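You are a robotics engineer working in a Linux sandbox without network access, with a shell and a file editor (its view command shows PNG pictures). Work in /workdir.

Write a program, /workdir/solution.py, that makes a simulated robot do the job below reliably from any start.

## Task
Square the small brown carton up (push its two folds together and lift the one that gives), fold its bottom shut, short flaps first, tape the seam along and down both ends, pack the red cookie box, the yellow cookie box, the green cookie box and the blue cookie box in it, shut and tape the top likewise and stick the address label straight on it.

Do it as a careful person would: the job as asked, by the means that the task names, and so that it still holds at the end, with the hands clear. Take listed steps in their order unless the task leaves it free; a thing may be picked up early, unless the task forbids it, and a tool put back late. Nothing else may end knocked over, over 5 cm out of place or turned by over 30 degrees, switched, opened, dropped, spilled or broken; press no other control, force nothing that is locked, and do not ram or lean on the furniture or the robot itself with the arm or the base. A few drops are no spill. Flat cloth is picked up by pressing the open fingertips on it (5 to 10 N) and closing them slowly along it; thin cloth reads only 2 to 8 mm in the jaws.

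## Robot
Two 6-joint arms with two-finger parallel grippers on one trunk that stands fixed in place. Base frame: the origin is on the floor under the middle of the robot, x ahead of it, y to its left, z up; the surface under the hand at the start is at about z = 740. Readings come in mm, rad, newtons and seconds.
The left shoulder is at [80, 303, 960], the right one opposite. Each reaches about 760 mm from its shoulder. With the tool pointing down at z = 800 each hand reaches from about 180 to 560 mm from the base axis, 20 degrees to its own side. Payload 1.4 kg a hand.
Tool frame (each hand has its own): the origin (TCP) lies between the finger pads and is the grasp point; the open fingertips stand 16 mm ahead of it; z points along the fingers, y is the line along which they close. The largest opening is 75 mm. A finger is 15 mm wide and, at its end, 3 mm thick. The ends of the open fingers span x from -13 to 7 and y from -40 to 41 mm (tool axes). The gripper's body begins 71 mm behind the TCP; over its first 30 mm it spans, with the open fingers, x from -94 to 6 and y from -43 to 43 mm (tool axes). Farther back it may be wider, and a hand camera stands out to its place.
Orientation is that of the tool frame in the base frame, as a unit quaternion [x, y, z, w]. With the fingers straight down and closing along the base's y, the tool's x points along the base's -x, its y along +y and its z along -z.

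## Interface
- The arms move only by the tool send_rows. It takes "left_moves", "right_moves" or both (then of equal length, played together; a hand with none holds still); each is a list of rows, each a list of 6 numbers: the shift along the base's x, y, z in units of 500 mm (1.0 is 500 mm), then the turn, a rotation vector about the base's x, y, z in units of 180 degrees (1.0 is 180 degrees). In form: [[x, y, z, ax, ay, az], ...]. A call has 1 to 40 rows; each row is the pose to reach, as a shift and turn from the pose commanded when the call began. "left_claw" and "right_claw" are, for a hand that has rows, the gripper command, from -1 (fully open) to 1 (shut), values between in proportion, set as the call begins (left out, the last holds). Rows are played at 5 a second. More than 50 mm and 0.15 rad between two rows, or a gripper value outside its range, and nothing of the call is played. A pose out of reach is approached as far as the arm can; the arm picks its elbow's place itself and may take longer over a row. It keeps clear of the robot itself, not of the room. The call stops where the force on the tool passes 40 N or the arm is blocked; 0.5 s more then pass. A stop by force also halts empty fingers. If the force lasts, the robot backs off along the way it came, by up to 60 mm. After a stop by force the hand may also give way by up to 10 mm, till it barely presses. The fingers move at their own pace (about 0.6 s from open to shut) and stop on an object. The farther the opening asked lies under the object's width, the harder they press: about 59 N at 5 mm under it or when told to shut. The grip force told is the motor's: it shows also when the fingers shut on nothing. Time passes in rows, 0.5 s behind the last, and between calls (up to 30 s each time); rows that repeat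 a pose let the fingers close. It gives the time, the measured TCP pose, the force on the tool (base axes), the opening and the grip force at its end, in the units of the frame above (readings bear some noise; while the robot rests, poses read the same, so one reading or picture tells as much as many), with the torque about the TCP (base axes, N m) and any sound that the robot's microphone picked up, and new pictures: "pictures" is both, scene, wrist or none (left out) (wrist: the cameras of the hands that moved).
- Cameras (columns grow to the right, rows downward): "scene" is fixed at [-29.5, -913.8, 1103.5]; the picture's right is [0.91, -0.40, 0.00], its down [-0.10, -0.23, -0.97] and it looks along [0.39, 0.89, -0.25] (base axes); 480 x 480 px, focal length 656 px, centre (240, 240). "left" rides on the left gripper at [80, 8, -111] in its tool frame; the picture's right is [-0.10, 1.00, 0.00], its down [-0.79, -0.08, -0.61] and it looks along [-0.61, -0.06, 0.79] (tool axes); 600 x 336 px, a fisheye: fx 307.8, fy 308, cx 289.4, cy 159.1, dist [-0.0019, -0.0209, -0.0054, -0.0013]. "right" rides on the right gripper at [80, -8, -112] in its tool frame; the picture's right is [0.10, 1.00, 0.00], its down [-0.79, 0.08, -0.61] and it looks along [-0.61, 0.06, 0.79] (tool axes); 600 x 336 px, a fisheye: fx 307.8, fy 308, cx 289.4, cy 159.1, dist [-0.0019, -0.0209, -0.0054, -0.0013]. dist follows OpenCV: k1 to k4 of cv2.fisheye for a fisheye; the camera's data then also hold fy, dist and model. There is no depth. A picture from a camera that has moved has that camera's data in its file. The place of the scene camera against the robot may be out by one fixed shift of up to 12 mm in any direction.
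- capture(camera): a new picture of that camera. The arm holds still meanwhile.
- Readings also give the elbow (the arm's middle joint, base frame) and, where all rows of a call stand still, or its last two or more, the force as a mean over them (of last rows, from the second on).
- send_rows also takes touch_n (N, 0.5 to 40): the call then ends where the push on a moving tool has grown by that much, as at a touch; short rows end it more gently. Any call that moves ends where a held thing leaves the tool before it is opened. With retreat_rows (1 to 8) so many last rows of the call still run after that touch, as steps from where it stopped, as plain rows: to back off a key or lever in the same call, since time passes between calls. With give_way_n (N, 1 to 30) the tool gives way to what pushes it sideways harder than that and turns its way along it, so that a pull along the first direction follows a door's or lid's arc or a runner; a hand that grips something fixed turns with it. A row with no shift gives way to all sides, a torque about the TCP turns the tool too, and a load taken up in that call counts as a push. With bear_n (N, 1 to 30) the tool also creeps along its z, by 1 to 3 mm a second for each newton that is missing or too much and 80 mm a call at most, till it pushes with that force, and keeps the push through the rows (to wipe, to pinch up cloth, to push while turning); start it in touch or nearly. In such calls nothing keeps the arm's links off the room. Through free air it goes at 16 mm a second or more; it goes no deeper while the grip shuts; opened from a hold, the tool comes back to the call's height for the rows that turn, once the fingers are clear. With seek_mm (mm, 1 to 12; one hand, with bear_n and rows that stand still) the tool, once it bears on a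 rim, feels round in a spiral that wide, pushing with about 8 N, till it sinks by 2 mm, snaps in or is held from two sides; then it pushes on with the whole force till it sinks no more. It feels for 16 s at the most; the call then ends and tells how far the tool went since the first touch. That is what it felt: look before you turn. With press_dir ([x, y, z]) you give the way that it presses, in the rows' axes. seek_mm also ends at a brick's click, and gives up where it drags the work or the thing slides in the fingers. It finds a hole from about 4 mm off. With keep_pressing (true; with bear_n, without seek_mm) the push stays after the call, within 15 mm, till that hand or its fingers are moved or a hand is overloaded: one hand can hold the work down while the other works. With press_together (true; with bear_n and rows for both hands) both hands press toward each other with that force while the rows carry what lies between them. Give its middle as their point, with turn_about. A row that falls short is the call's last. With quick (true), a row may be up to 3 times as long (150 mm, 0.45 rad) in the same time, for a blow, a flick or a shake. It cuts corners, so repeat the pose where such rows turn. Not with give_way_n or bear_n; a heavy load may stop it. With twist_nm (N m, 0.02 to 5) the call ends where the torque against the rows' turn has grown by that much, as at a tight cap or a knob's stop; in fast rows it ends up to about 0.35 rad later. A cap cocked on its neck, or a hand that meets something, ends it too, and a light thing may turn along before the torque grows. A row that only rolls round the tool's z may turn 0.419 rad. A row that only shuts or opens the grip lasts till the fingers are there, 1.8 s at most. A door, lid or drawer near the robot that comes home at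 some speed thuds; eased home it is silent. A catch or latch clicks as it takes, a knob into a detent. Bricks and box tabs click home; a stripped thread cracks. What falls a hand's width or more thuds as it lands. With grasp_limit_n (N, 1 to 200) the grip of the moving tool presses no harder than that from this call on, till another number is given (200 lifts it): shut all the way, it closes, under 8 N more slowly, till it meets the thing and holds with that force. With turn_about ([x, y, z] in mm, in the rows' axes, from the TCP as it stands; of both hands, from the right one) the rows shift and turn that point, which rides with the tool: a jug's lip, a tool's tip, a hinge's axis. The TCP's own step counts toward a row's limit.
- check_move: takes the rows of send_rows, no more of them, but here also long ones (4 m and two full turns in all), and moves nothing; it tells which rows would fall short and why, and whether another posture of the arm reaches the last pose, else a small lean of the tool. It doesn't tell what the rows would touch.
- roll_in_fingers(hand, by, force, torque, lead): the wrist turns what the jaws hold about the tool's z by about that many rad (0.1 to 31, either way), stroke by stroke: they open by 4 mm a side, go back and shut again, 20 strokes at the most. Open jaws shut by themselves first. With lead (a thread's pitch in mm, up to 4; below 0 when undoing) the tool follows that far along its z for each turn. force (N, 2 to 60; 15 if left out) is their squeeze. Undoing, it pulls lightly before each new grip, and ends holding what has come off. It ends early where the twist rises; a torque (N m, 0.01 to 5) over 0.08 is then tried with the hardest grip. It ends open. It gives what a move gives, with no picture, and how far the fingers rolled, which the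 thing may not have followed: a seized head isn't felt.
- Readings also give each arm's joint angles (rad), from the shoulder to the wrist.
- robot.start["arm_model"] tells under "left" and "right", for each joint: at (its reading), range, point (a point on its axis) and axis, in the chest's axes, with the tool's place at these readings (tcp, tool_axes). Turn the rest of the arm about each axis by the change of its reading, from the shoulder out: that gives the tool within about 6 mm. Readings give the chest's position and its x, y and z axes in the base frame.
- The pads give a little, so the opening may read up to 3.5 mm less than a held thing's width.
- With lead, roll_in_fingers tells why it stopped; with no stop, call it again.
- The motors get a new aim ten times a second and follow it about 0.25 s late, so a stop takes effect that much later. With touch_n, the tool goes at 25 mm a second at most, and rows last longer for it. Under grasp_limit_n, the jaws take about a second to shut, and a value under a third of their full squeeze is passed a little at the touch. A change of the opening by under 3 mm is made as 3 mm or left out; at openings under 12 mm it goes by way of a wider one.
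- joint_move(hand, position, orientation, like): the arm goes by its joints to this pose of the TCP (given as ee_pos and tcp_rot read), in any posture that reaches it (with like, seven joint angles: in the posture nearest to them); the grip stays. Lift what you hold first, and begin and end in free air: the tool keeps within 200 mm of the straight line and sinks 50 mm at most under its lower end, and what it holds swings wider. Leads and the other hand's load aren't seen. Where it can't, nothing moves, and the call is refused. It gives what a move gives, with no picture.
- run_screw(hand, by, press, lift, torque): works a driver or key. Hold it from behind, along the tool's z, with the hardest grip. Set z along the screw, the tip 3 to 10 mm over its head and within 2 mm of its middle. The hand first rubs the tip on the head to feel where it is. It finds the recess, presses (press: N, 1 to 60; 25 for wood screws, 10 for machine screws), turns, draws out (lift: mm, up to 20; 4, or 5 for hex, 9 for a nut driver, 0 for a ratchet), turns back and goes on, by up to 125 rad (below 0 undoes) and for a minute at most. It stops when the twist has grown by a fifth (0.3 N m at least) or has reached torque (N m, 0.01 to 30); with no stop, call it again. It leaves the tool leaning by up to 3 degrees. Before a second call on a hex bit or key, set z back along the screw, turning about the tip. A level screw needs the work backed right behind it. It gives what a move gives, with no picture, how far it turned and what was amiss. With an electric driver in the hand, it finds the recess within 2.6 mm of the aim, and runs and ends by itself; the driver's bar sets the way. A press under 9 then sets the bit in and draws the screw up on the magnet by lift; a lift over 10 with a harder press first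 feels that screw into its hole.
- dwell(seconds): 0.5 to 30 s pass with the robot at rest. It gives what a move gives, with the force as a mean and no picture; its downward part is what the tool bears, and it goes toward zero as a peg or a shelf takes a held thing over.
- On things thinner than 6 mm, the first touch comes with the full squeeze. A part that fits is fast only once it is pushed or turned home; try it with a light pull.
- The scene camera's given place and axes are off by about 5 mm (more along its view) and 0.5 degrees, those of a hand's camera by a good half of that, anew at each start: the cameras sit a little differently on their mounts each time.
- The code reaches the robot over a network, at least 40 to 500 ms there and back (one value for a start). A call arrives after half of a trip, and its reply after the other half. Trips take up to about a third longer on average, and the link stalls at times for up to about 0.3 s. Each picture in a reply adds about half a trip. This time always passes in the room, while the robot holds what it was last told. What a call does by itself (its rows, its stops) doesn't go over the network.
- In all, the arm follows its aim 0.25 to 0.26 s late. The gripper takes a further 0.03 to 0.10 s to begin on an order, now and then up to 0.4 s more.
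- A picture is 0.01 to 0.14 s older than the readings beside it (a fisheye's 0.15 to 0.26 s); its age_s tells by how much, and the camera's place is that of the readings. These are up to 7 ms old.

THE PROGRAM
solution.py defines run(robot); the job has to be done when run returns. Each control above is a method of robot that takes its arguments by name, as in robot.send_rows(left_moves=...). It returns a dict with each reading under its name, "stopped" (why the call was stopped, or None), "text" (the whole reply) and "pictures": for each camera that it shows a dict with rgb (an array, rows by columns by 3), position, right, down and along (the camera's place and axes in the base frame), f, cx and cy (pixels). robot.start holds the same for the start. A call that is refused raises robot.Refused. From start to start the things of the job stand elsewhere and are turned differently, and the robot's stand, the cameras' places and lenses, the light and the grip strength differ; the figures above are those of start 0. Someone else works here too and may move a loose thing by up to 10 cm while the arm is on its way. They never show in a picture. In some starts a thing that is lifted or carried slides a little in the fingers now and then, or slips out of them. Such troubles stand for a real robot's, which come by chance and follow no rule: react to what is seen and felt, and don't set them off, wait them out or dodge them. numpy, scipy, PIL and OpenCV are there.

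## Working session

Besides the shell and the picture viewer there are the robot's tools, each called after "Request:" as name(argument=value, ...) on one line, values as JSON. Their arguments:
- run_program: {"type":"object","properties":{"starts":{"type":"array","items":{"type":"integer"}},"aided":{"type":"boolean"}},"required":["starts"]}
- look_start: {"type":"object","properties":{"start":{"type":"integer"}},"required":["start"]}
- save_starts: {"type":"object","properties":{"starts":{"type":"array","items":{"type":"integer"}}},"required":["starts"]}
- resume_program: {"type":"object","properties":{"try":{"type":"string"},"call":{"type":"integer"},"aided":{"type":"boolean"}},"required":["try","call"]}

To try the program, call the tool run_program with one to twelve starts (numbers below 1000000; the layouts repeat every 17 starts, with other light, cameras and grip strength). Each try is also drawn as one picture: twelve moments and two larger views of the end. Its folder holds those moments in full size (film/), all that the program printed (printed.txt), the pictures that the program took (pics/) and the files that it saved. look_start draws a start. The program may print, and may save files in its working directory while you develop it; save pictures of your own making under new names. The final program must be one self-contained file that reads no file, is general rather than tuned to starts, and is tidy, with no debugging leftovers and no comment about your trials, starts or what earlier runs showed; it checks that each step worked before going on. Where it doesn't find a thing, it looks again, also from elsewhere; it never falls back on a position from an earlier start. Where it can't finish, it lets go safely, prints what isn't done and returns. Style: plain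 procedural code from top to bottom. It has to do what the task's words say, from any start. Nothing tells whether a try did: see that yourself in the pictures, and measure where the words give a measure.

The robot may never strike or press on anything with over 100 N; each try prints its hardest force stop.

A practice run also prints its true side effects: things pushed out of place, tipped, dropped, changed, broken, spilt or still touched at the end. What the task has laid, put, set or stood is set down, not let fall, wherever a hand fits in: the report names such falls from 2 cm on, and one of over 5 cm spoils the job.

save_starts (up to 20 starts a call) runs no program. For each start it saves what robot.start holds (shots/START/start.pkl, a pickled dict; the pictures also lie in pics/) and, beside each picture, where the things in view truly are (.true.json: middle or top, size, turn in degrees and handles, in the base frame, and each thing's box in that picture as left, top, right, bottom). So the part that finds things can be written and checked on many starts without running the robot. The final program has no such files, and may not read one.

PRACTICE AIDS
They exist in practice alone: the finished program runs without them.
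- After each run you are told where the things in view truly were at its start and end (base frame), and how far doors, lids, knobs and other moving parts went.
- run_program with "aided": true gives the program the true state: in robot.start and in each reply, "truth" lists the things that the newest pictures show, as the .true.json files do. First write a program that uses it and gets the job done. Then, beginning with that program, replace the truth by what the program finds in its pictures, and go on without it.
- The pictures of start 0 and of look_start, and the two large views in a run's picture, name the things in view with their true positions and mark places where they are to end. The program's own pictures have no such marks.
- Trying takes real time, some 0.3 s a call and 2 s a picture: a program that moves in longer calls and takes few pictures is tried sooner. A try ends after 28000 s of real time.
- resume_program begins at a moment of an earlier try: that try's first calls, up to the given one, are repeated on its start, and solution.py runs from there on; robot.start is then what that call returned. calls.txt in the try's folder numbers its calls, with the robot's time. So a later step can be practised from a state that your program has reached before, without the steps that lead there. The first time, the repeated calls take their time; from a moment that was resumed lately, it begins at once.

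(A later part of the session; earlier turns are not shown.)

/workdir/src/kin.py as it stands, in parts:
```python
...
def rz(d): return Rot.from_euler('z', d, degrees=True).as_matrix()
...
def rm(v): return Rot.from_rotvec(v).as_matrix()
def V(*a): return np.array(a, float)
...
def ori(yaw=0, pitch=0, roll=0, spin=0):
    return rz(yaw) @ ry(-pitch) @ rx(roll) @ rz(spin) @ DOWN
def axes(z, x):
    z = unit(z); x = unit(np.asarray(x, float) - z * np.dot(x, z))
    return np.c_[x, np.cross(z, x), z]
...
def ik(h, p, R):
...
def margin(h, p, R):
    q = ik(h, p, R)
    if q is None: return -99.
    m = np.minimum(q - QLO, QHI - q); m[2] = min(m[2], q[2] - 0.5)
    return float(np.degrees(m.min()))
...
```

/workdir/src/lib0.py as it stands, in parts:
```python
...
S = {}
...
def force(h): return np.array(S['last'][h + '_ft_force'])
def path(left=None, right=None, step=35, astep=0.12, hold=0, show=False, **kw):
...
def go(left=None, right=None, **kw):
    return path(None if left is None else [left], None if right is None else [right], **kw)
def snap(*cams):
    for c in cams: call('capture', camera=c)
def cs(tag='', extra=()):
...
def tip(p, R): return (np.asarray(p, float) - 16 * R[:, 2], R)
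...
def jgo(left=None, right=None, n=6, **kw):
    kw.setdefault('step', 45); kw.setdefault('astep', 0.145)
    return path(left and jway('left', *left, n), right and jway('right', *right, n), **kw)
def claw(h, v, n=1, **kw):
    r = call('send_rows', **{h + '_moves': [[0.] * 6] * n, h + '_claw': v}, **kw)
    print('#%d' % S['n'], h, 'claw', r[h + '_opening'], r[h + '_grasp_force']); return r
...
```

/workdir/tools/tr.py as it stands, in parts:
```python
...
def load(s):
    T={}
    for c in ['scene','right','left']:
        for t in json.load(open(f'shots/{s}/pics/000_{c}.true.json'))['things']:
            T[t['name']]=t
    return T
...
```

```bash
cd /workdir && ls && ls runs | tail -20 && wc -l src/*.py tools/*.py
```

```text
pics
runs
shots
solution.py
src
start0
tools
view
020_start15
020_start16
020_start2
020_start7
020_start8
020_start9
021_start0
022_start0
023_start0
024_start0
025_start0
026_start0
027_start0
028_start0
029_start0
030_start0
031_start0
032_start0
033_start0
034_start0
   83 src/kin.py
  136 src/lib0.py
   15 src/p1.py
    8 tools/b.py
   57 tools/cal1.py
   39 tools/cal2.py
   36 tools/camfit.py
   34 tools/gunview.py
   28 tools/iks.py
   12 tools/mont.py
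   20 tools/sq.py
   18 tools/top.py
   20 tools/tr.py
   20 tools/v.py
   12 tools/z.py
  538 total
```

```bash
cd /workdir && cat src/kin.py src/lib0.py
```

```text
import numpy as np, cv2, time
from scipy.spatial.transform import Rotation as Rot
np.set_printoptions(precision=1, suppress=True, linewidth=170)
def rz(d): return Rot.from_euler('z', d, degrees=True).as_matrix()
def ry(d): return Rot.from_euler('y', d, degrees=True).as_matrix()
def rx(d): return Rot.from_euler('x', d, degrees=True).as_matrix()
def rv(R): return Rot.from_matrix(R).as_rotvec()
def rm(v): return Rot.from_rotvec(v).as_matrix()
def V(*a): return np.array(a, float)
def unit(v): return np.asarray(v, float) / np.linalg.norm(v)
DOWN = np.diag([-1., 1, -1])
def ori(yaw=0, pitch=0, roll=0, spin=0):
    return rz(yaw) @ ry(-pitch) @ rx(roll) @ rz(spin) @ DOWN
def axes(z, x):
    z = unit(z); x = unit(np.asarray(x, float) - z * np.dot(x, z))
    return np.c_[x, np.cross(z, x), z]
QLO = V(-2.58309, -1.53589, 0.03491, -1.53589, 0.03491, -2.05949)
QHI = V(3.01942, 2.05949, 3.05433, 1.53589, 3.10669, 2.05949)
def _r(ax, a):
    c, s = np.cos(a), np.sin(a)
    if ax == 0: return np.array([[1, 0, 0], [0, c, -s], [0, s, c]])
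    if ax == 1: return np.array([[c, 0, s], [0, 1, 0], [-s, 0, c]])
    return np.array([[c, -s, 0], [s, c, 0], [0, 0, 1]])
def chain(h, q):
    g = 1 if h == 'right' else -1
    ang = (g * q[0], q[1], q[2] - np.pi / 2, q[3], -g * (q[4] - np.pi / 2), g * q[5])
    ax = (2, 1, 1, 1, 2, 0); sg = (g, 1, 1, 1, -g, g)
    link = (V(20, 0, 0), V(0, 0, 264), V(245, 0, 60), V(74, 0, 0), V(35.3, 0, 0), V(131, 0, -44))
    p = V(60, -300 * g, 960); R = np.eye(3); P = []; A = []
    for i in range(6):
        P.append(p); A.append(R[:, ax[i]] * sg[i])
        R = R @ _r(ax[i], ang[i]); p = p + R @ link[i]
    return p, R @ np.array([[0, 0, 1.], [0, 1, 0], [-1, 0, 0]]), np.array(P), np.array(A)
def jac(p, P, A): return np.r_[np.cross(A, p - P).T, A.T]
def ik(h, p, R):
    g = 1 if h == 'right' else -1
    z = R[:, 2]
    w = np.asarray(p, float) - 166.3 * z - 44 * R[:, 0] - V(60, -300 * g, 960)
    a = np.arctan2(w[1], w[0])
    Rl = _r(2, -a) @ R
    zl = Rl[:, 2]
    yaw = np.arcsin(np.clip(zl[1], -1, 1)); pit = np.arctan2(-zl[2], zl[0])
    r = np.hypot(w[0], w[1]) - 20 - 74 * np.cos(pit); zz = w[2] + 74 * np.sin(pit)
    d = np.hypot(r, zz); L1, L2 = 264., np.hypot(245, 60)
    c = (d * d - L1 * L1 - L2 * L2) / (2 * L1 * L2)
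    if abs(c) > 1: return None
    e = np.arccos(c)
    q2 = np.arctan2(r, zz) - np.arctan2(L2 * np.sin(e), L1 + L2 * c)
    q3 = e + np.arctan2(60, 245)
    q4 = pit - (q2 + q3 - np.pi / 2)
    q4 = (q4 + np.pi) % (2 * np.pi) - np.pi
    M = (_r(1, pit) @ _r(2, yaw)).T @ Rl
    roll = np.arctan2(M[2, 1], M[1, 1])
    return V(g * a, q2, q3, q4, np.pi / 2 - g * yaw, g * roll)
def margin(h, p, R):
    q = ik(h, p, R)
    if q is None: return -99.
    m = np.minimum(q - QLO, QHI - q); m[2] = min(m[2], q[2] - 0.5)
    return float(np.degrees(m.min()))
KP = V(80, 80, 80, 10, 10, 10)
def loaded(h, p, R, F, at=16):
    q = ik(h, p, R)
    p0, R0, P, A = chain(h, q)
    J = jac(p0 + at * R0[:, 2], P, A)
    return chain(h, q + J[:3].T @ np.asarray(F, float) / 1000 / KP)[:2]
def handpts(w=0):
    P = []
    for z, t, xb in ((16, 2.5, -8), (5, 3.5, -13), (-7, 4.5, -18), (-29, 13.5, -27), (-50, 23, -36), (-70, 25, -45)):
        for s in (1, -1):
            for y in (w / 2, min(43, w / 2 + t)):
                P += [(7, s * y, z), (xb, s * y, z)]
    for z in (-71, -101):
        P += [(x, y, z) for x in (-94, -60, -27, 6) for y in (-43, 0, 43)]
    for z in (-120, -150, -180):
        P += [(-44 + 33 * np.cos(a), 33 * np.sin(a), z) for a in np.arange(8) * np.pi / 4]
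    P += [(x, 0, -120) for x in (10, 35, 60)]
    P += [(90 + a, b, -124 + c) for a, b, c in ((22, 0, 0), (-22, 0, 0), (0, 24, 0), (0, -24, 0), (0, 0, 22), (0, 0, -22))]
    return np.array(P, float)
def boxdist(P, c, R, half):
    d = np.abs((P - c) @ R) - half
    return np.linalg.norm(np.maximum(d, 0), axis=1) + np.minimum(d.max(1), 0)
def shelf(p, R, w=0):
    return float(boxdist(p + handpts(w) @ R.T, V(0, 0, 835), np.eye(3), V(160, 490, 25)).min())
import pickle, copy, base64
LOG = {}
S = {}
BOT = []
def init(robot):
    BOT.append(robot)
    if RESUME:
        S.update(pickle.loads(base64.b64decode(RESUME)))
        note(robot.start)
    else:
        S['last'] = robot.start
        S['cmd'] = {h: meas(h) for h in ('left', 'right')}
        S['T'] = {}; S['n'] = 0
        note(robot.start)
def keep():
    LOG[S['n']] = pickle.dumps({k: v for k, v in S.items() if k != 'pics'})
def run(robot):
    init(robot)
    try: main()
    finally:
        keep(); pickle.dump(LOG, open('state.pkl', 'wb')); print('calls', S['n'])
def call(name, **kw):
    keep()
    r = getattr(BOT[0], name)(**kw)
    S['n'] += 1
    note(r)
    return r
def note(r):
    if 'left_ee_pos' in r: S['last'] = {k: v for k, v in r.items() if k != 'pictures'}
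    S.setdefault('pics', {}).update(r.get('pictures') or {})
    if r.get('truth') is not None: S['now'] = {t['name'].replace('small brown carton', 'c').strip(): t for t in r['truth']}; S['T'].update(S['now'])
def meas(h):
    r = S['last']
    return np.array(r[h + '_ee_pos'], float), Rot.from_quat(r[h + '_tcp_rot']).as_matrix()
def force(h): return np.array(S['last'][h + '_ft_force'])
def path(left=None, right=None, step=35, astep=0.12, hold=0, show=False, **kw):
    T = {h: t for h, t in (('left', left), ('right', right)) if t is not None}
    rows = {h: [] for h in T}
    cur = {h: S['cmd'][h] for h in T}
    for k in range(len(next(iter(T.values())))):
        n = 1
        for h in T:
            p, R = T[h][k]; p0, R0 = cur[h]
            n = max(n, int(np.ceil(np.linalg.norm(np.array(p) - p0) / step)), int(np.ceil(np.linalg.norm(rv(R @ R0.T)) / astep)))
        for h in T:
            p, R = T[h][k]; p0, R0 = cur[h]; p = np.array(p, float); w = rv(R @ R0.T)
            rows[h] += [(p0 + (p - p0) * (i + 1) / n, rm(w * (i + 1) / n) @ R0) for i in range(n)]
            cur[h] = (p, R)
    for h in T:
        rows[h] += [rows[h][-1]] * hold
        m = [margin(h, *x) for x in rows[h]]
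        if min(m) < 1: print('!! margin', h, min(m), ik(h, *rows[h][int(np.argmin(m))]))
    N = len(next(iter(rows.values())))
    for i0 in range(0, N, 40):
        a = {}
        for h in T:
            p0, R0 = S['cmd'][h]
            a[h + '_moves'] = [list(map(float, np.r_[(p - p0) / 500, rv(R @ R0.T) / np.pi])) for p, R in rows[h][i0:i0 + 40]]
        k2 = dict(kw)
        if i0 + 40 < N: k2.pop('pictures', None)
        r = call('send_rows', **a, **k2)
        for h in T: S['cmd'][h] = rows[h][i0:i0 + 40][-1]
        odd = [k + ': ' + str(r[k]) for k in r if not k.startswith(('left_', 'right_', 'chest', 'left joints', 'right joints', 'stop')) and k not in ('t', 'text', 'pictures', 'truth')]
        bad = r['stopped'] or any('out of reach' in o for o in odd)
        if show or bad or odd:
            for h in T:
                p, R = meas(h)
                print('#%d' % S['n'], h[0], 'at', p, 'err', p - S['cmd'][h][0], np.degrees(rv(R @ S['cmd'][h][1].T)), 'F', force(h), 'op', r[h + '_opening'])
            if bad or odd: print('   ', r['stopped'] or '', *odd)
        if bad:
            for h in T: S['cmd'][h] = meas(h)
            break
    return r
def go(left=None, right=None, **kw):
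    return path(None if left is None else [left], None if right is None else [right], **kw)
def snap(*cams):
    for c in cams: call('capture', camera=c)
def cs(tag='', extra=()):
    T = S['now']
    o = '#%d %s ' % (S['n'], tag)
    if 'c' in T: o += 'c %s y%s t%s ' % (T['c']['centre'], T['c']['yaw'], T['c']['tilt'])
    w = [T[k]['now'] if k != 'c back wall' else 180 - T[k]['now'] for k in ('c left wall', 'c right wall', 'c back wall') if k in T]
    if w: o += 'th=%.1f ' % w[0]
    for k in sorted(T):
        if 'flap' in k and abs(T[k]['now']) > 0.9: o += k.split()[1][0].upper() + k.split()[2][0] + '=%.0f ' % T[k]['now']
    for k in extra:
        if k in T: o += '| %s %s y%s t%s ' % (k[-5:], T[k]['centre'], T[k].get('yaw'), T[k].get('tilt'))
    print(o.replace('.0', ''))
Z = V(0, 0, 1)
def tip(p, R): return (np.asarray(p, float) - 16 * R[:, 2], R)
def jway(h, p, R, n=8, start=None):
    q0 = ik(h, *(start or S['cmd'][h])); q1 = ik(h, p, R)
    return [chain(h, q0 + (q1 - q0) * t)[:2] for t in np.linspace(0, 1, n + 1)[1:]]
def jgo(left=None, right=None, n=6, **kw):
    kw.setdefault('step', 45); kw.setdefault('astep', 0.145)
    return path(left and jway('left', *left, n), right and jway('right', *right, n), **kw)
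def claw(h, v, n=1, **kw):
    r = call('send_rows', **{h + '_moves': [[0.] * 6] * n, h + '_claw': v}, **kw)
    print('#%d' % S['n'], h, 'claw', r[h + '_opening'], r[h + '_grasp_force']); return r
ROL = V(142, -52, 0)
def gunR(m, e):
    e = np.radians(e); gx = -(m * np.cos(e) + Z * np.sin(e)); gy = -m * np.sin(e) + Z * np.cos(e)
    return np.c_[gx, gy, np.cross(gx, gy)]
def guntool(pr, G, gx, p): return pr + G @ (V(gx, -18, 0) - ROL), G @ ori(0, p)
def gs(tag=''):
    t = S['now'].get('red tape gun'); print('#%d' % S['n'], tag, t and {k: v for k, v in t.items() if k not in ('name', 'box')})
def bearing(h, p, R, loads):
    q = ik(h, p, R)
    if q is None: print('!! no ik', h, p); return p, R
    p0, R0, P, A = chain(h, q)
    t = sum(jac(at, P, A)[:3].T @ np.asarray(F, float) for at, F in loads) / 1000
    return chain(h, q + t / KP)[:2]
def guncmd(pr, G, F=(0, 0, 0), gx=-48, p=25):
    return bearing('right', *guntool(pr, G, gx, p), [(pr + G @ (V(14, -3, 0) - ROL), V(0, 0, 5)), (pr, F)])
def gunmeas(gx=-48, p=25):
    P, R = meas('right'); G = R @ ori(0, p).T
    return P + G @ (ROL - V(gx, -18, 0)), G
def gp(tag=''):
    pr, G = gunmeas()
    print('#%d' % S['n'], tag, 'roller', pr, 'e %.1f lean %.1f psi %.1f' % (np.degrees(np.arctan2(-G[2, 0], G[2, 1])), np.degrees(np.arcsin(G[2, 2])), np.degrees(np.arctan2(-G[0, 2], G[1, 2])) % 360), 'F', force('right'))
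def sqpose(h, mid, yaw, phi, beta, s, half=103, F=0):
    u = rz(yaw) @ V(1, 0, 0); v = np.cross(Z, u); n = u if h == 'left' else -u
    d = -np.cos(np.radians(phi)) * Z + np.sin(np.radians(phi)) * v
    b = np.radians(beta); z = np.sin(b) * n + np.cos(b) * d
    R = axes(z, s * n); t = mid - n * (half + (7 if s > 0 else 13) * np.cos(b))
    return bearing(h, t - 16 * z, R, [(t, F * n)])
def seq(L, **k): return path([x['left'] for x in L], [x['right'] for x in L], **k)
def SQ(mid, a, phi, half=103, F=0, beta=52): return {h: sqpose(h, mid, a, phi, beta, 1, half, F) for h in ('left', 'right')}
def rep(w=30):
    o = ''
    for h in ('left', 'right'):
        p, R = meas(h); o += ' %s %s F%s' % (h[0], p + 16 * R[:, 2], force(h))
    print(o); cs()
def centre():
    T = S['T']; a = V(*T['c left wall']['centre']); b = V(*T['c right wall']['centre'])
    return (a + b) / 2, np.degrees(np.arctan2(*(b - a)[1::-1]))
```

```bash
cd /workdir && cat runs/032_start0/solution.py | sed -n '/^def centre/,$p' | cut -c1-220 | head -90; cat tools/b.py tools/v.py; cat runs/032_start0/calls.txt | cut -c1-150 | tail -22
```

```text
def centre():
    T = S['T']; a = V(*T['c left wall']['centre']); b = V(*T['c right wall']['centre'])
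    return (a + b) / 2, np.degrees(np.arctan2(*(b - a)[1::-1]))
def main():
    c0=V(350,87,740); a0=-100; c1=V(385,5,740); a1=-90
    def frame(th):
        s=np.clip((th-7)/63,0,1); a=a0+(a1-a0)*s; return c0+(c1-c0)*s,rz(a)@V(1,0,0),a
    def B(th):
        c,u,a=frame(th)
        t=np.radians(th); du=max(-3,(3-11*np.cos(t))/max(np.sin(t),.3))
        return c+100*u+3*Z+(u*np.cos(t)+Z*np.sin(t))*150+(du-12)*u-4*Z
    def right(th,h,f,dz=0):
        c,u,a=frame(th); b=B(th)
        return bearing('right',*tip(b-dz*Z,ori(a+90,12,30)),[(b,-h*u-f*Z)])
    def left(th,F):
        c,u,a=frame(th); A=c-100*u
        return bearing('left',*tip(A-3*u-2*Z,ori(a+90,8,-35)),[(A,F*u)])
    for th,h,f,F in ((14,12,1,12),(22,9,1.5,10),(35,7,2,8),(50,5,2.5,5),(70,4,3,4),(85,3,5,3),(96,3,10,3)):
        go(left=left(th,F),right=right(th,h,f,5*(th>90)),hold=1,step=8); cs('cmd %d'%th)
    c,u,a=frame(90); A=c-100*u
    path(left=[tip(A-50*u+Z*70,ori(0,8,-35)),tip(A-150*u+Z*170,ori(0,20,-35))],hold=1); cs('left off')
    for th,h,f in ((108,1.5,8),(120,1,6),(135,1,4),(139,1,4)):
        go(right=right(th,h,f,4),hold=1,step=10); cs('cmd %d'%th)
    path(right=[right(th,0,0) for th in (135,120,105,92)]+[tip(B(92)+40*u+25*Z,ori(0,12,30))],step=10); cs()
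    mid,a=centre(); mid[2]=832; print(mid,a)
    jgo(**SQ(mid+Z*40,a,45,155),left_claw=-.6,right_claw=-.6); cs()
    seq([SQ(mid,a,45,125)],hold=1,pictures='scene'); rep()
    F=9
    seq([SQ(mid,a,45,103,f) for f in (0,F)],hold=2,step=8); rep()
    for dz in (15,40):
        seq([SQ(mid+Z*dz,a,45,103,F)],hold=1,step=10); rep()
    m2=V(350,5,905)
    seq([SQ(m2,-90,30,103,F)],hold=1,step=15,pictures='scene'); rep()
    seq([SQ(m2,-90,p,103,F) for p in (15,0,-15,-30,-45)],hold=2,step=15,astep=.08,pictures='scene'); rep()
    m2[2]=860
    seq([SQ(m2,-90,-45,103,F)],hold=2,step=8,pictures='scene'); rep()
    seq([SQ(m2,-90,-45,103,1),SQ(m2,-90,-45,135)],hold=2,step=8,pictures='scene'); cs(); print(centre())
import sys,pickle,base64,glob
res='None'
if len(sys.argv)>2:
    d=glob.glob(f'/workdir/runs/{int(sys.argv[2]):03d}_*')[0]
    L=pickle.load(open(d+'/state.pkl','rb'))
    n=int(sys.argv[3]) if len(sys.argv)>3 else max(L)
    res=repr(base64.b64encode(L[n]).decode()); print(d,n)
open('/workdir/solution.py','w').write(f'RESUME = {res}\n'+''.join(open('/workdir/src/'+f).read() for f in ['kin.py','lib0.py',sys.argv[1]]))
import sys,glob,os
from PIL import Image,ImageDraw
import numpy as np
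# v.py [-t TRY] [-c cols] [-s scale] [-g gamma] items: index into the run's pics (after 000), or fNN for film frames; none = all pics
a=sys.argv[1:]; o={'-t':None,'-c':'3','-s':'1','-g':'0.8'}
while a and a[0] in o: o[a[0]]=a[1]; a=a[2:]
d=sorted(glob.glob('/workdir/runs/'+('*' if o['-t'] is None else o['-t']+'*')))[-1]
P=[f for f in sorted(glob.glob(d+'/pics/*.png')) if '/000_' not in f]; F=sorted(glob.glob(d+'/film/*.png'))
fs=[F[int(x[1:])] if x[0]=='f' else glob.glob(d+'/pics/'+x+'*.png')[0] if '_' in x else P[int(x)] for x in a] or P
s=float(o['-s']); ims=[]
for f in fs:
    i=Image.open(f).convert('RGB'); i=i.resize((int(i.width*s),int(i.height*s)),Image.LANCZOS)
    i=Image.fromarray((255*(np.asarray(i)/255.)**float(o['-g'])).astype(np.uint8)); ImageDraw.Draw(i).text((3,3),os.path.basename(f),fill=(0,255,0)); ims.append(i)
c=int(o['-c']); rows=[ims[i:i+c] for i in range(0,len(ims),c)]
A=Image.new('RGB',(max(sum(i.width for i in r) for r in rows),sum(max(i.height for i in r) for r in rows))); y=0
for r in rows:
    x=0
    for i in r: A.paste(i,(x,y)); x+=i.width
    y+=max(i.height for i in r)
A.save('/workdir/view/a.png'); print(d,[os.path.basename(f)[:-4] for f in P][:60],A.size)
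11 14.9 s send_rows
12 16.3 s send_rows
13 17.8 s send_rows
14 19.4 s send_rows
15 21.0 s send_rows
16 22.5 s send_rows
17 24.1 s send_rows
18 26.5 s send_rows
19 27.8 s send_rows
20 29.2 s send_rows
21 30.8 s send_rows
22 31.7 s send_rows
23 36.3 s send_rows
24 39.3 s send_rows
25 40.4 s send_rows
26 42.7 s send_rows
27 43.8 s send_rows
28 45.2 s send_rows
29 46.8 s send_rows
30 51.8 s send_rows
31 54.0 s send_rows
32 56.5 s send_rows
```

View /workdir/start0/pics/000_scene.png

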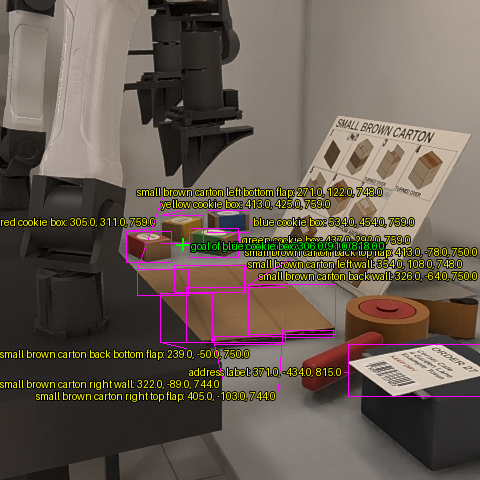

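```bash
cd /workdir && python3 -c "
import json
d=json.load(open('shots/0/pics/000_scene.true.json')) if __import__('os').path.exists('shots/0/pics/000_scene.true.json') else None
print(type(d))
for t in (d if isinstance(d,list) else d.get('things',d)): print(t)
" | cut -c1-420; ls shots/0 shots/0/pics
```

```text
<class 'dict'>
{'name': 'small brown carton', 'centre': [350.0, 84.0, 741.0], 'size': [200.0, 100.0, 3.0], 'yaw': -99.0, 'tilt': 0, 'foot_top_z': [740.0, 743.0]}
{'name': 'red cookie box', 'centre': [305.0, 311.0, 759.0], 'size': [84.0, 54.0, 38.0], 'yaw': -77.0, 'tilt': 0, 'foot_top_z': [740.0, 778.0], 'box': [126, 231, 171, 262]}
{'name': 'small brown carton inside', 'top': [306.0, 91.0, 818.0], 'size': [188.0, 138.0], 'yaw': -99.0}
{'name': 'yellow cookie box', 'centre': [413.0, 425.0, 759.0], 'size': [84.0, 54.0, 38.0], 'yaw': -144.0, 'tilt': 0, 'foot_top_z': [740.0, 778.0], 'box': [161, 215, 203, 243]}
{'name': 'green cookie box', 'centre': [437.0, 292.0, 759.0], 'size': [84.0, 54.0, 38.0], 'yaw': -54.0, 'tilt': 0, 'foot_top_z': [740.0, 778.0], 'box': [189, 228, 238, 257]}
{'name': 'blue cookie box', 'centre': [534.0, 454.0, 759.0], 'size': [84.0, 54.0, 38.0], 'yaw': 179.0, 'tilt': 0, 'foot_top_z': [740.0, 778.0], 'box': [207, 210, 249, 232]}
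{'name': 'address label', 'centre': [371.0, -434.0, 815.0], 'size': [76.0, 114.0, 0.0], 'yaw': -90.0, 'tilt': 0, 'foot_top_z': [814.0, 816.0], 'box': [348, 344, 480, 396]}
{'name': 'small brown carton back bottom flap', 'centre': [239.0, -50.0, 750.0], 'handles': [[205.0, -77.0, 750.0]], 'moves': 'turns', 'axis': [-0.16, -0.99, 0.0], 'pivot': [277.0, -56.0, 750.0], 'now': 0.0, 'shut_open': [90.0, 0.0], 'box': [160, 293, 212, 342]}
{'name': 'small brown carton back wall', 'centre': [326.0, -64.0, 750.0], 'moves': 'turns', 'axis': [-0.99, 0.16, 0.0], 'pivot': [310.0, -163.0, 748.0], 'now': 178.0, 'shut_open': [90.0, 0.0], 'box': [186, 287, 285, 342]}
{'name': 'small brown carton right wall', 'centre': [322.0, -89.0, 744.0], 'moves': 'turns', 'axis': [-0.99, 0.16, 0.0], 'pivot': [334.0, -15.0, 743.0], 'now': 2.0, 'shut_open': [90.0, 0.0], 'box': [214, 336, 282, 344]}
{'name': 'small brown carton front bottom flap', 'centre': [263.0, 98.0, 741.0], 'handles': [[239.0, 134.0, 741.0]], 'moves': 'turns', 'axis': [0.16, 0.99, 0.0], 'pivot': [301.0, 92.0, 741.0], 'now': 0.0, 'shut_open': [90.0, 0.0]}
{'name': 'small brown carton left bottom flap', 'centre': [271.0, 122.0, 748.0], 'handles': [[237.0, 103.0, 748.0]], 'moves': 'turns', 'axis': [-0.16, -0.99, 0.03], 'pivot': [308.0, 116.0, 748.0], 'now': 0.0, 'shut_open': [90.0, 0.0], 'box': [137, 269, 188, 295]}
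{'name': 'small brown carton left wall', 'centre': [354.0, 108.0, 748.0], 'moves': 'turns', 'axis': [-0.99, 0.16, 0.0], 'pivot': [342.0, 34.0, 749.0], 'now': 2.0, 'shut_open': [90.0, 0.0], 'box': [174, 265, 244, 292]}
{'name': 'small brown carton back top flap', 'centre': [413.0, -78.0, 750.0], 'handles': [[442.0, -83.0, 750.0]], 'moves': 'turns', 'axis': [0.16, 0.99, 0.0], 'pivot': [375.0, -72.0, 750.0], 'now': 0.0, 'shut_open': [90.0, 0.0], 'box': [248, 284, 335, 334]}
{'name': 'small brown carton right top flap', 'centre': [405.0, -103.0, 744.0], 'handles': [[435.0, -107.0, 744.0]], 'moves': 'turns', 'axis': [-0.16, -0.99, 0.03], 'pivot': [368.0, -97.0, 744.0], 'now': -0.0, 'shut_open': [90.0, 0.0], 'box': [282, 330, 333, 337]}
{'name': 'small brown carton front top flap', 'centre': [437.0, 70.0, 741.0], 'handles': [[466.0, 65.0, 741.0]], 'moves': 'turns', 'axis': [-0.16, -0.99, 0.0], 'pivot': [399.0, 76.0, 741.0], 'now': 0.0, 'shut_open': [90.0, 0.0]}
shots/0:
pics
start.pkl

shots/0/pics:
000_left.json
000_left.png
000_left.true.json
000_right.json
000_right.png
000_right.true.json
000_scene.json
000_scene.png
000_scene.true.json
```

```bash
cd /workdir
cat > /tmp/a.py <<'E'
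import sys,pickle; sys.path.insert(0,'/workdir/src')
from kin import *
for d,n in (('027_start0',39),('032_start0',23)):
    L=pickle.load(open(f'/workdir/runs/{d}/state.pkl','rb')); S=pickle.loads(L[n])
    for k,t in S['T'].items():
        if k.startswith('c'): print(k,{a:b for a,b in t.items() if a in('centre','pivot','now','handles','yaw','tilt')})
    print(S['last']['left_ee_pos'],S['last']['right_ee_pos'])
Z=V(0,0,1)
for h in('right','left'):
  for lean in (45,60,75):
    for ob in (0,20,40):
      o=[]
      for s in (1,-1):
        f=V(np.sin(np.radians(lean)),0,-np.cos(np.radians(lean))); nrm=np.cross(f,V(0,1,0))
        z=rm(nrm*np.radians(ob if h=='right' else -ob))@f
        R=axes(z,s*np.cross(nrm,z)); p=V(332,-14,893)-55*f
        q=ik(h,p,R); o.append((round(margin(h,p,R)),None if q is None else np.degrees(q).round()))
      print(h,lean,ob,*o)
E
python3 /tmp/a.py
```

```text
c {'centre': [365.0, 52.0, 865.0], 'yaw': -119.0, 'tilt': 90}
c inside {'yaw': -119.0}
c back bottom flap {'centre': [504.0, 14.0, 949.0], 'handles': [[480.0, -8.0, 977.0]], 'pivot': [500.0, 23.0, 912.0], 'now': -13.1}
c back wall {'centre': [498.0, -25.0, 865.0], 'pivot': [448.0, -112.0, 865.0], 'now': 91.8}
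c right wall {'centre': [383.0, -75.0, 865.0], 'pivot': [319.0, -36.0, 865.0], 'now': 88.2}
c front bottom flap {'centre': [363.0, 54.0, 953.0], 'handles': [[376.0, 83.0, 983.0]], 'pivot': [365.0, 52.0, 915.0], 'now': -4.3}
c left bottom flap {'centre': [481.0, 103.0, 950.0], 'handles': [[501.0, 91.0, 980.0]], 'pivot': [480.0, 103.0, 912.0], 'now': -0.4}
c left wall {'centre': [480.0, 103.0, 865.0], 'pivot': [544.0, 64.0, 865.0], 'now': 88.2}
c back top flap {'centre': [430.0, 94.0, 894.0], 'handles': [[459.0, 90.0, 894.0]], 'pivot': [392.0, 99.0, 894.0], 'now': 0.0}
c right top flap {'centre': [383.0, -75.0, 781.0], 'handles': [[383.0, -75.0, 751.0]], 'pivot': [383.0, -75.0, 819.0], 'now': 0.1}
c front top flap {'centre': [366.0, 52.0, 778.0], 'handles': [[366.0, 52.0, 748.0]], 'pivot': [365.0, 52.0, 816.0], 'now': 0.4}
c left top flap {'centre': [481.0, 104.0, 781.0], 'handles': [[481.0, 104.0, 751.0]], 'pivot': [480.0, 103.0, 819.0], 'now': -1.3}
c right bottom flap {'centre': [381.0, -78.0, 950.0], 'handles': [[359.0, -68.0, 979.0]], 'pivot': [383.0, -75.0, 912.0], 'now': -4.2}
[390.8, 182.4, 877.4] [384.1, -122.3, 872.7]
c {'centre': [382.0, 4.0, 741.0], 'yaw': -89.0, 'tilt': 0}
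c inside {'yaw': -89.0}
c back bottom flap {'centre': [295.0, -15.0, 894.0], 'handles': [[266.0, -48.0, 894.0]], 'pivot': [333.0, -15.0, 894.0], 'now': 0.0}
c back wall {'centre': [383.0, -13.0, 894.0], 'pivot': [385.0, -113.0, 892.0], 'now': 96.8}
c right wall {'centre': [385.0, -106.0, 817.0], 'pivot': [385.0, -96.0, 743.0], 'now': 83.2}
c front bottom flap {'centre': [294.0, 4.0, 742.0], 'handles': [[264.0, 35.0, 742.0]], 'pivot': [332.0, 5.0, 741.0], 'now': 0.0}
c left bottom flap {'centre': [296.0, 95.0, 818.0], 'handles': [[266.0, 92.0, 842.0]], 'pivot': [334.0, 96.0, 818.0], 'now': 0.0}
c left wall {'centre': [380.0, 97.0, 818.0], 'pivot': [381.0, 87.0, 892.0], 'now': 83.2}
c back top flap {'centre': [471.0, -12.0, 894.0], 'handles': [[500.0, -11.0, 894.0]], 'pivot': [433.0, -12.0, 894.0], 'now': 0.0}
c right top flap {'centre': [469.0, -104.0, 817.0], 'handles': [[499.0, -104.0, 817.0]], 'pivot': [431.0, -105.0, 817.0], 'now': -0.0}
c front top flap {'centre': [437.0, 73.0, 741.0], 'handles': [[467.0, 68.0, 742.0]], 'pivot': [400.0, 79.0, 741.0], 'now': 0.0}
c left top flap {'centre': [465.0, 99.0, 818.0], 'handles': [[495.0, 99.0, 818.0]], 'pivot': [427.0, 98.0, 818.0], 'now': 0.0}
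c right bottom flap {'centre': [300.0, -108.0, 817.0], 'handles': [[271.0, -106.0, 793.0]], 'pivot': [338.0, -107.0, 817.0], 'now': -0.0}
[377.7, 263.7, 916.2] [378.6, -128.9, 919.9]
right 45 0 (-28, array([ 64.,  -2., 131.,  28., 130., 146.])) (46, array([ 71.,  16., 110.,  36., 132., -26.]))
right 45 20 (-10, array([ 55., -12., 148.,  -1., 110., 128.])) (44, array([ 68.,  -0., 131.,   9., 119., -42.]))
right 45 40 (0, array([ 42.,  -9., 158., -26.,  83., 118.])) (28, array([ 60., -10., 147., -13.,  98., -52.]))
right 60 0 (-28, array([ 72.,   0., 142.,  10., 145., 146.])) (31, array([ 76.,  18., 119.,  20., 147., -26.]))
right 60 20 (-4, array([ 61.,  -8., 160., -28., 123., 122.])) (33, array([ 74.,   4., 142., -15., 134., -48.]))
right 60 40 (7, array([ 46.,  -0., 167., -55.,  92., 111.])) (17, array([ 67.,  -4., 158., -40., 111., -60.]))
right 75 0 (-19, array([ 76.,  10., 152., -23., 160., 137.])) (16, array([ 80.,  24., 128.,  -5., 162., -34.]))
right 75 20 (7, array([ 66.,  14., 168., -72., 134., 109.])) (24, array([ 79.,  18., 151., -53., 146., -63.]))
right 75 40 (-7, array([ 50.,  25., 172., -95.,  99., 102.])) (9, array([ 72.,  18., 164., -79., 120., -73.]))
left 45 0 (46, array([ 72.,  22., 102.,  39., 132., -25.])) (-31, array([ 67.,   4., 125.,  30., 131., 149.]))
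left 45 20 (50, array([ 69.,   6., 125.,  10., 120., -40.])) (-13, array([ 58.,  -6., 143.,  -1., 113., 131.]))
left 45 40 (33, array([ 63.,  -5., 142., -14., 101., -50.])) (-3, array([ 47.,  -4., 154., -27.,  87., 121.]))
left 60 0 (30, array([ 77.,  23., 111.,  25., 148., -24.])) (-31, array([ 73.,   6., 135.,  13., 146., 149.]))
left 60 20 (39, array([ 76.,   9., 136., -13., 135., -47.])) (-6, array([ 65.,  -2., 154., -27., 126., 124.]))
left 60 40 (23, array([ 70.,   2., 152., -40., 113., -59.])) (5, array([ 51.,   4., 163., -54.,  97., 113.]))
left 75 0 (16, array([ 81.,  29., 120.,   0., 162., -32.])) (-22, array([ 78.,  15., 144., -17., 161., 140.]))
left 75 20 (31, array([ 80.,  21., 144., -49., 146., -63.])) (7, array([ 69.,  16., 162., -68., 137., 111.]))
left 75 40 (13, array([ 74.,  20., 158., -75., 122., -73.])) (-2, array([ 55.,  25., 167., -90., 103., 103.]))
```

```bash
cd /workdir && cat >> src/lib0.py <<'E'
def flapR(h, a, lean, ob=0):
    g = 1 if h == 'right' else -1
    f = V(np.sin(np.radians(lean)), 0, -np.cos(np.radians(lean))); nrm = np.cross(f, V(0, 1, 0))
    z = rm(nrm * np.radians(ob * g)) @ f
    return rz(a) @ axes(z, -g * np.cross(nrm, z))
def flapP(h, hinge, a, lean, ob=0, d=52):
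    f = rz(a) @ V(np.sin(np.radians(lean)), 0, -np.cos(np.radians(lean)))
    return np.asarray(hinge, float) - d * f, flapR(h, a, lean, ob)
def az(a): return rz(a) @ V(1, 0, 0)
def ms(h, L): print(h, [round(margin(h, *x)) for x in L])
E
cat > src/p1.py <<'E'
def main():
    h='right'; H=V(332,-14,893)
    p,R=flapP(h,H,0,52,20)
    path(right=[tip(V(360,-190,960),ori(0,12,30))],right_claw=-1)
    jgo(right=(p+V(-50,-20,20),R),show=True)
    path(right=[(p+V(-50,-20,-15),R),(p+V(-5,0,-20),R),(p,R)],hold=1,step=15,show=True,pictures='both'); cs()
    claw(h,1,2,grasp_limit_n=30); cs(); print(force(h))
    for dz in (30,60,110):
        go(right=(p+V(20*dz/110,0,dz),R),hold=2,step=15,show=True); cs()
    snap('scene')
    a=100; c=V(385,-30,740); piv=c-75*az(a)
    H1=piv-61*az(a)+Z*255; H0=H+V(20,0,110)
    L=[flapP(h,H0+(H1-H0)*t,a*t,52,20*(1-t)) for t in np.linspace(0,1,7)[1:]]; ms(h,L)
    path(right=L,hold=3,step=25,astep=.1,show=True,pictures='scene'); cs()
    for ang in (105,95,85,75,65,55,49):
        Hh=piv+az(a)*230*np.cos(np.radians(ang))+Z*230*np.sin(np.radians(ang))-Z*4
        go(right=flapP(h,Hh,a,52),hold=1,step=12,show=True); cs()
    snap('scene')
E
python3 tools/b.py p1.py 32 23
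```

```text
/workdir/runs/032_start0 23
```

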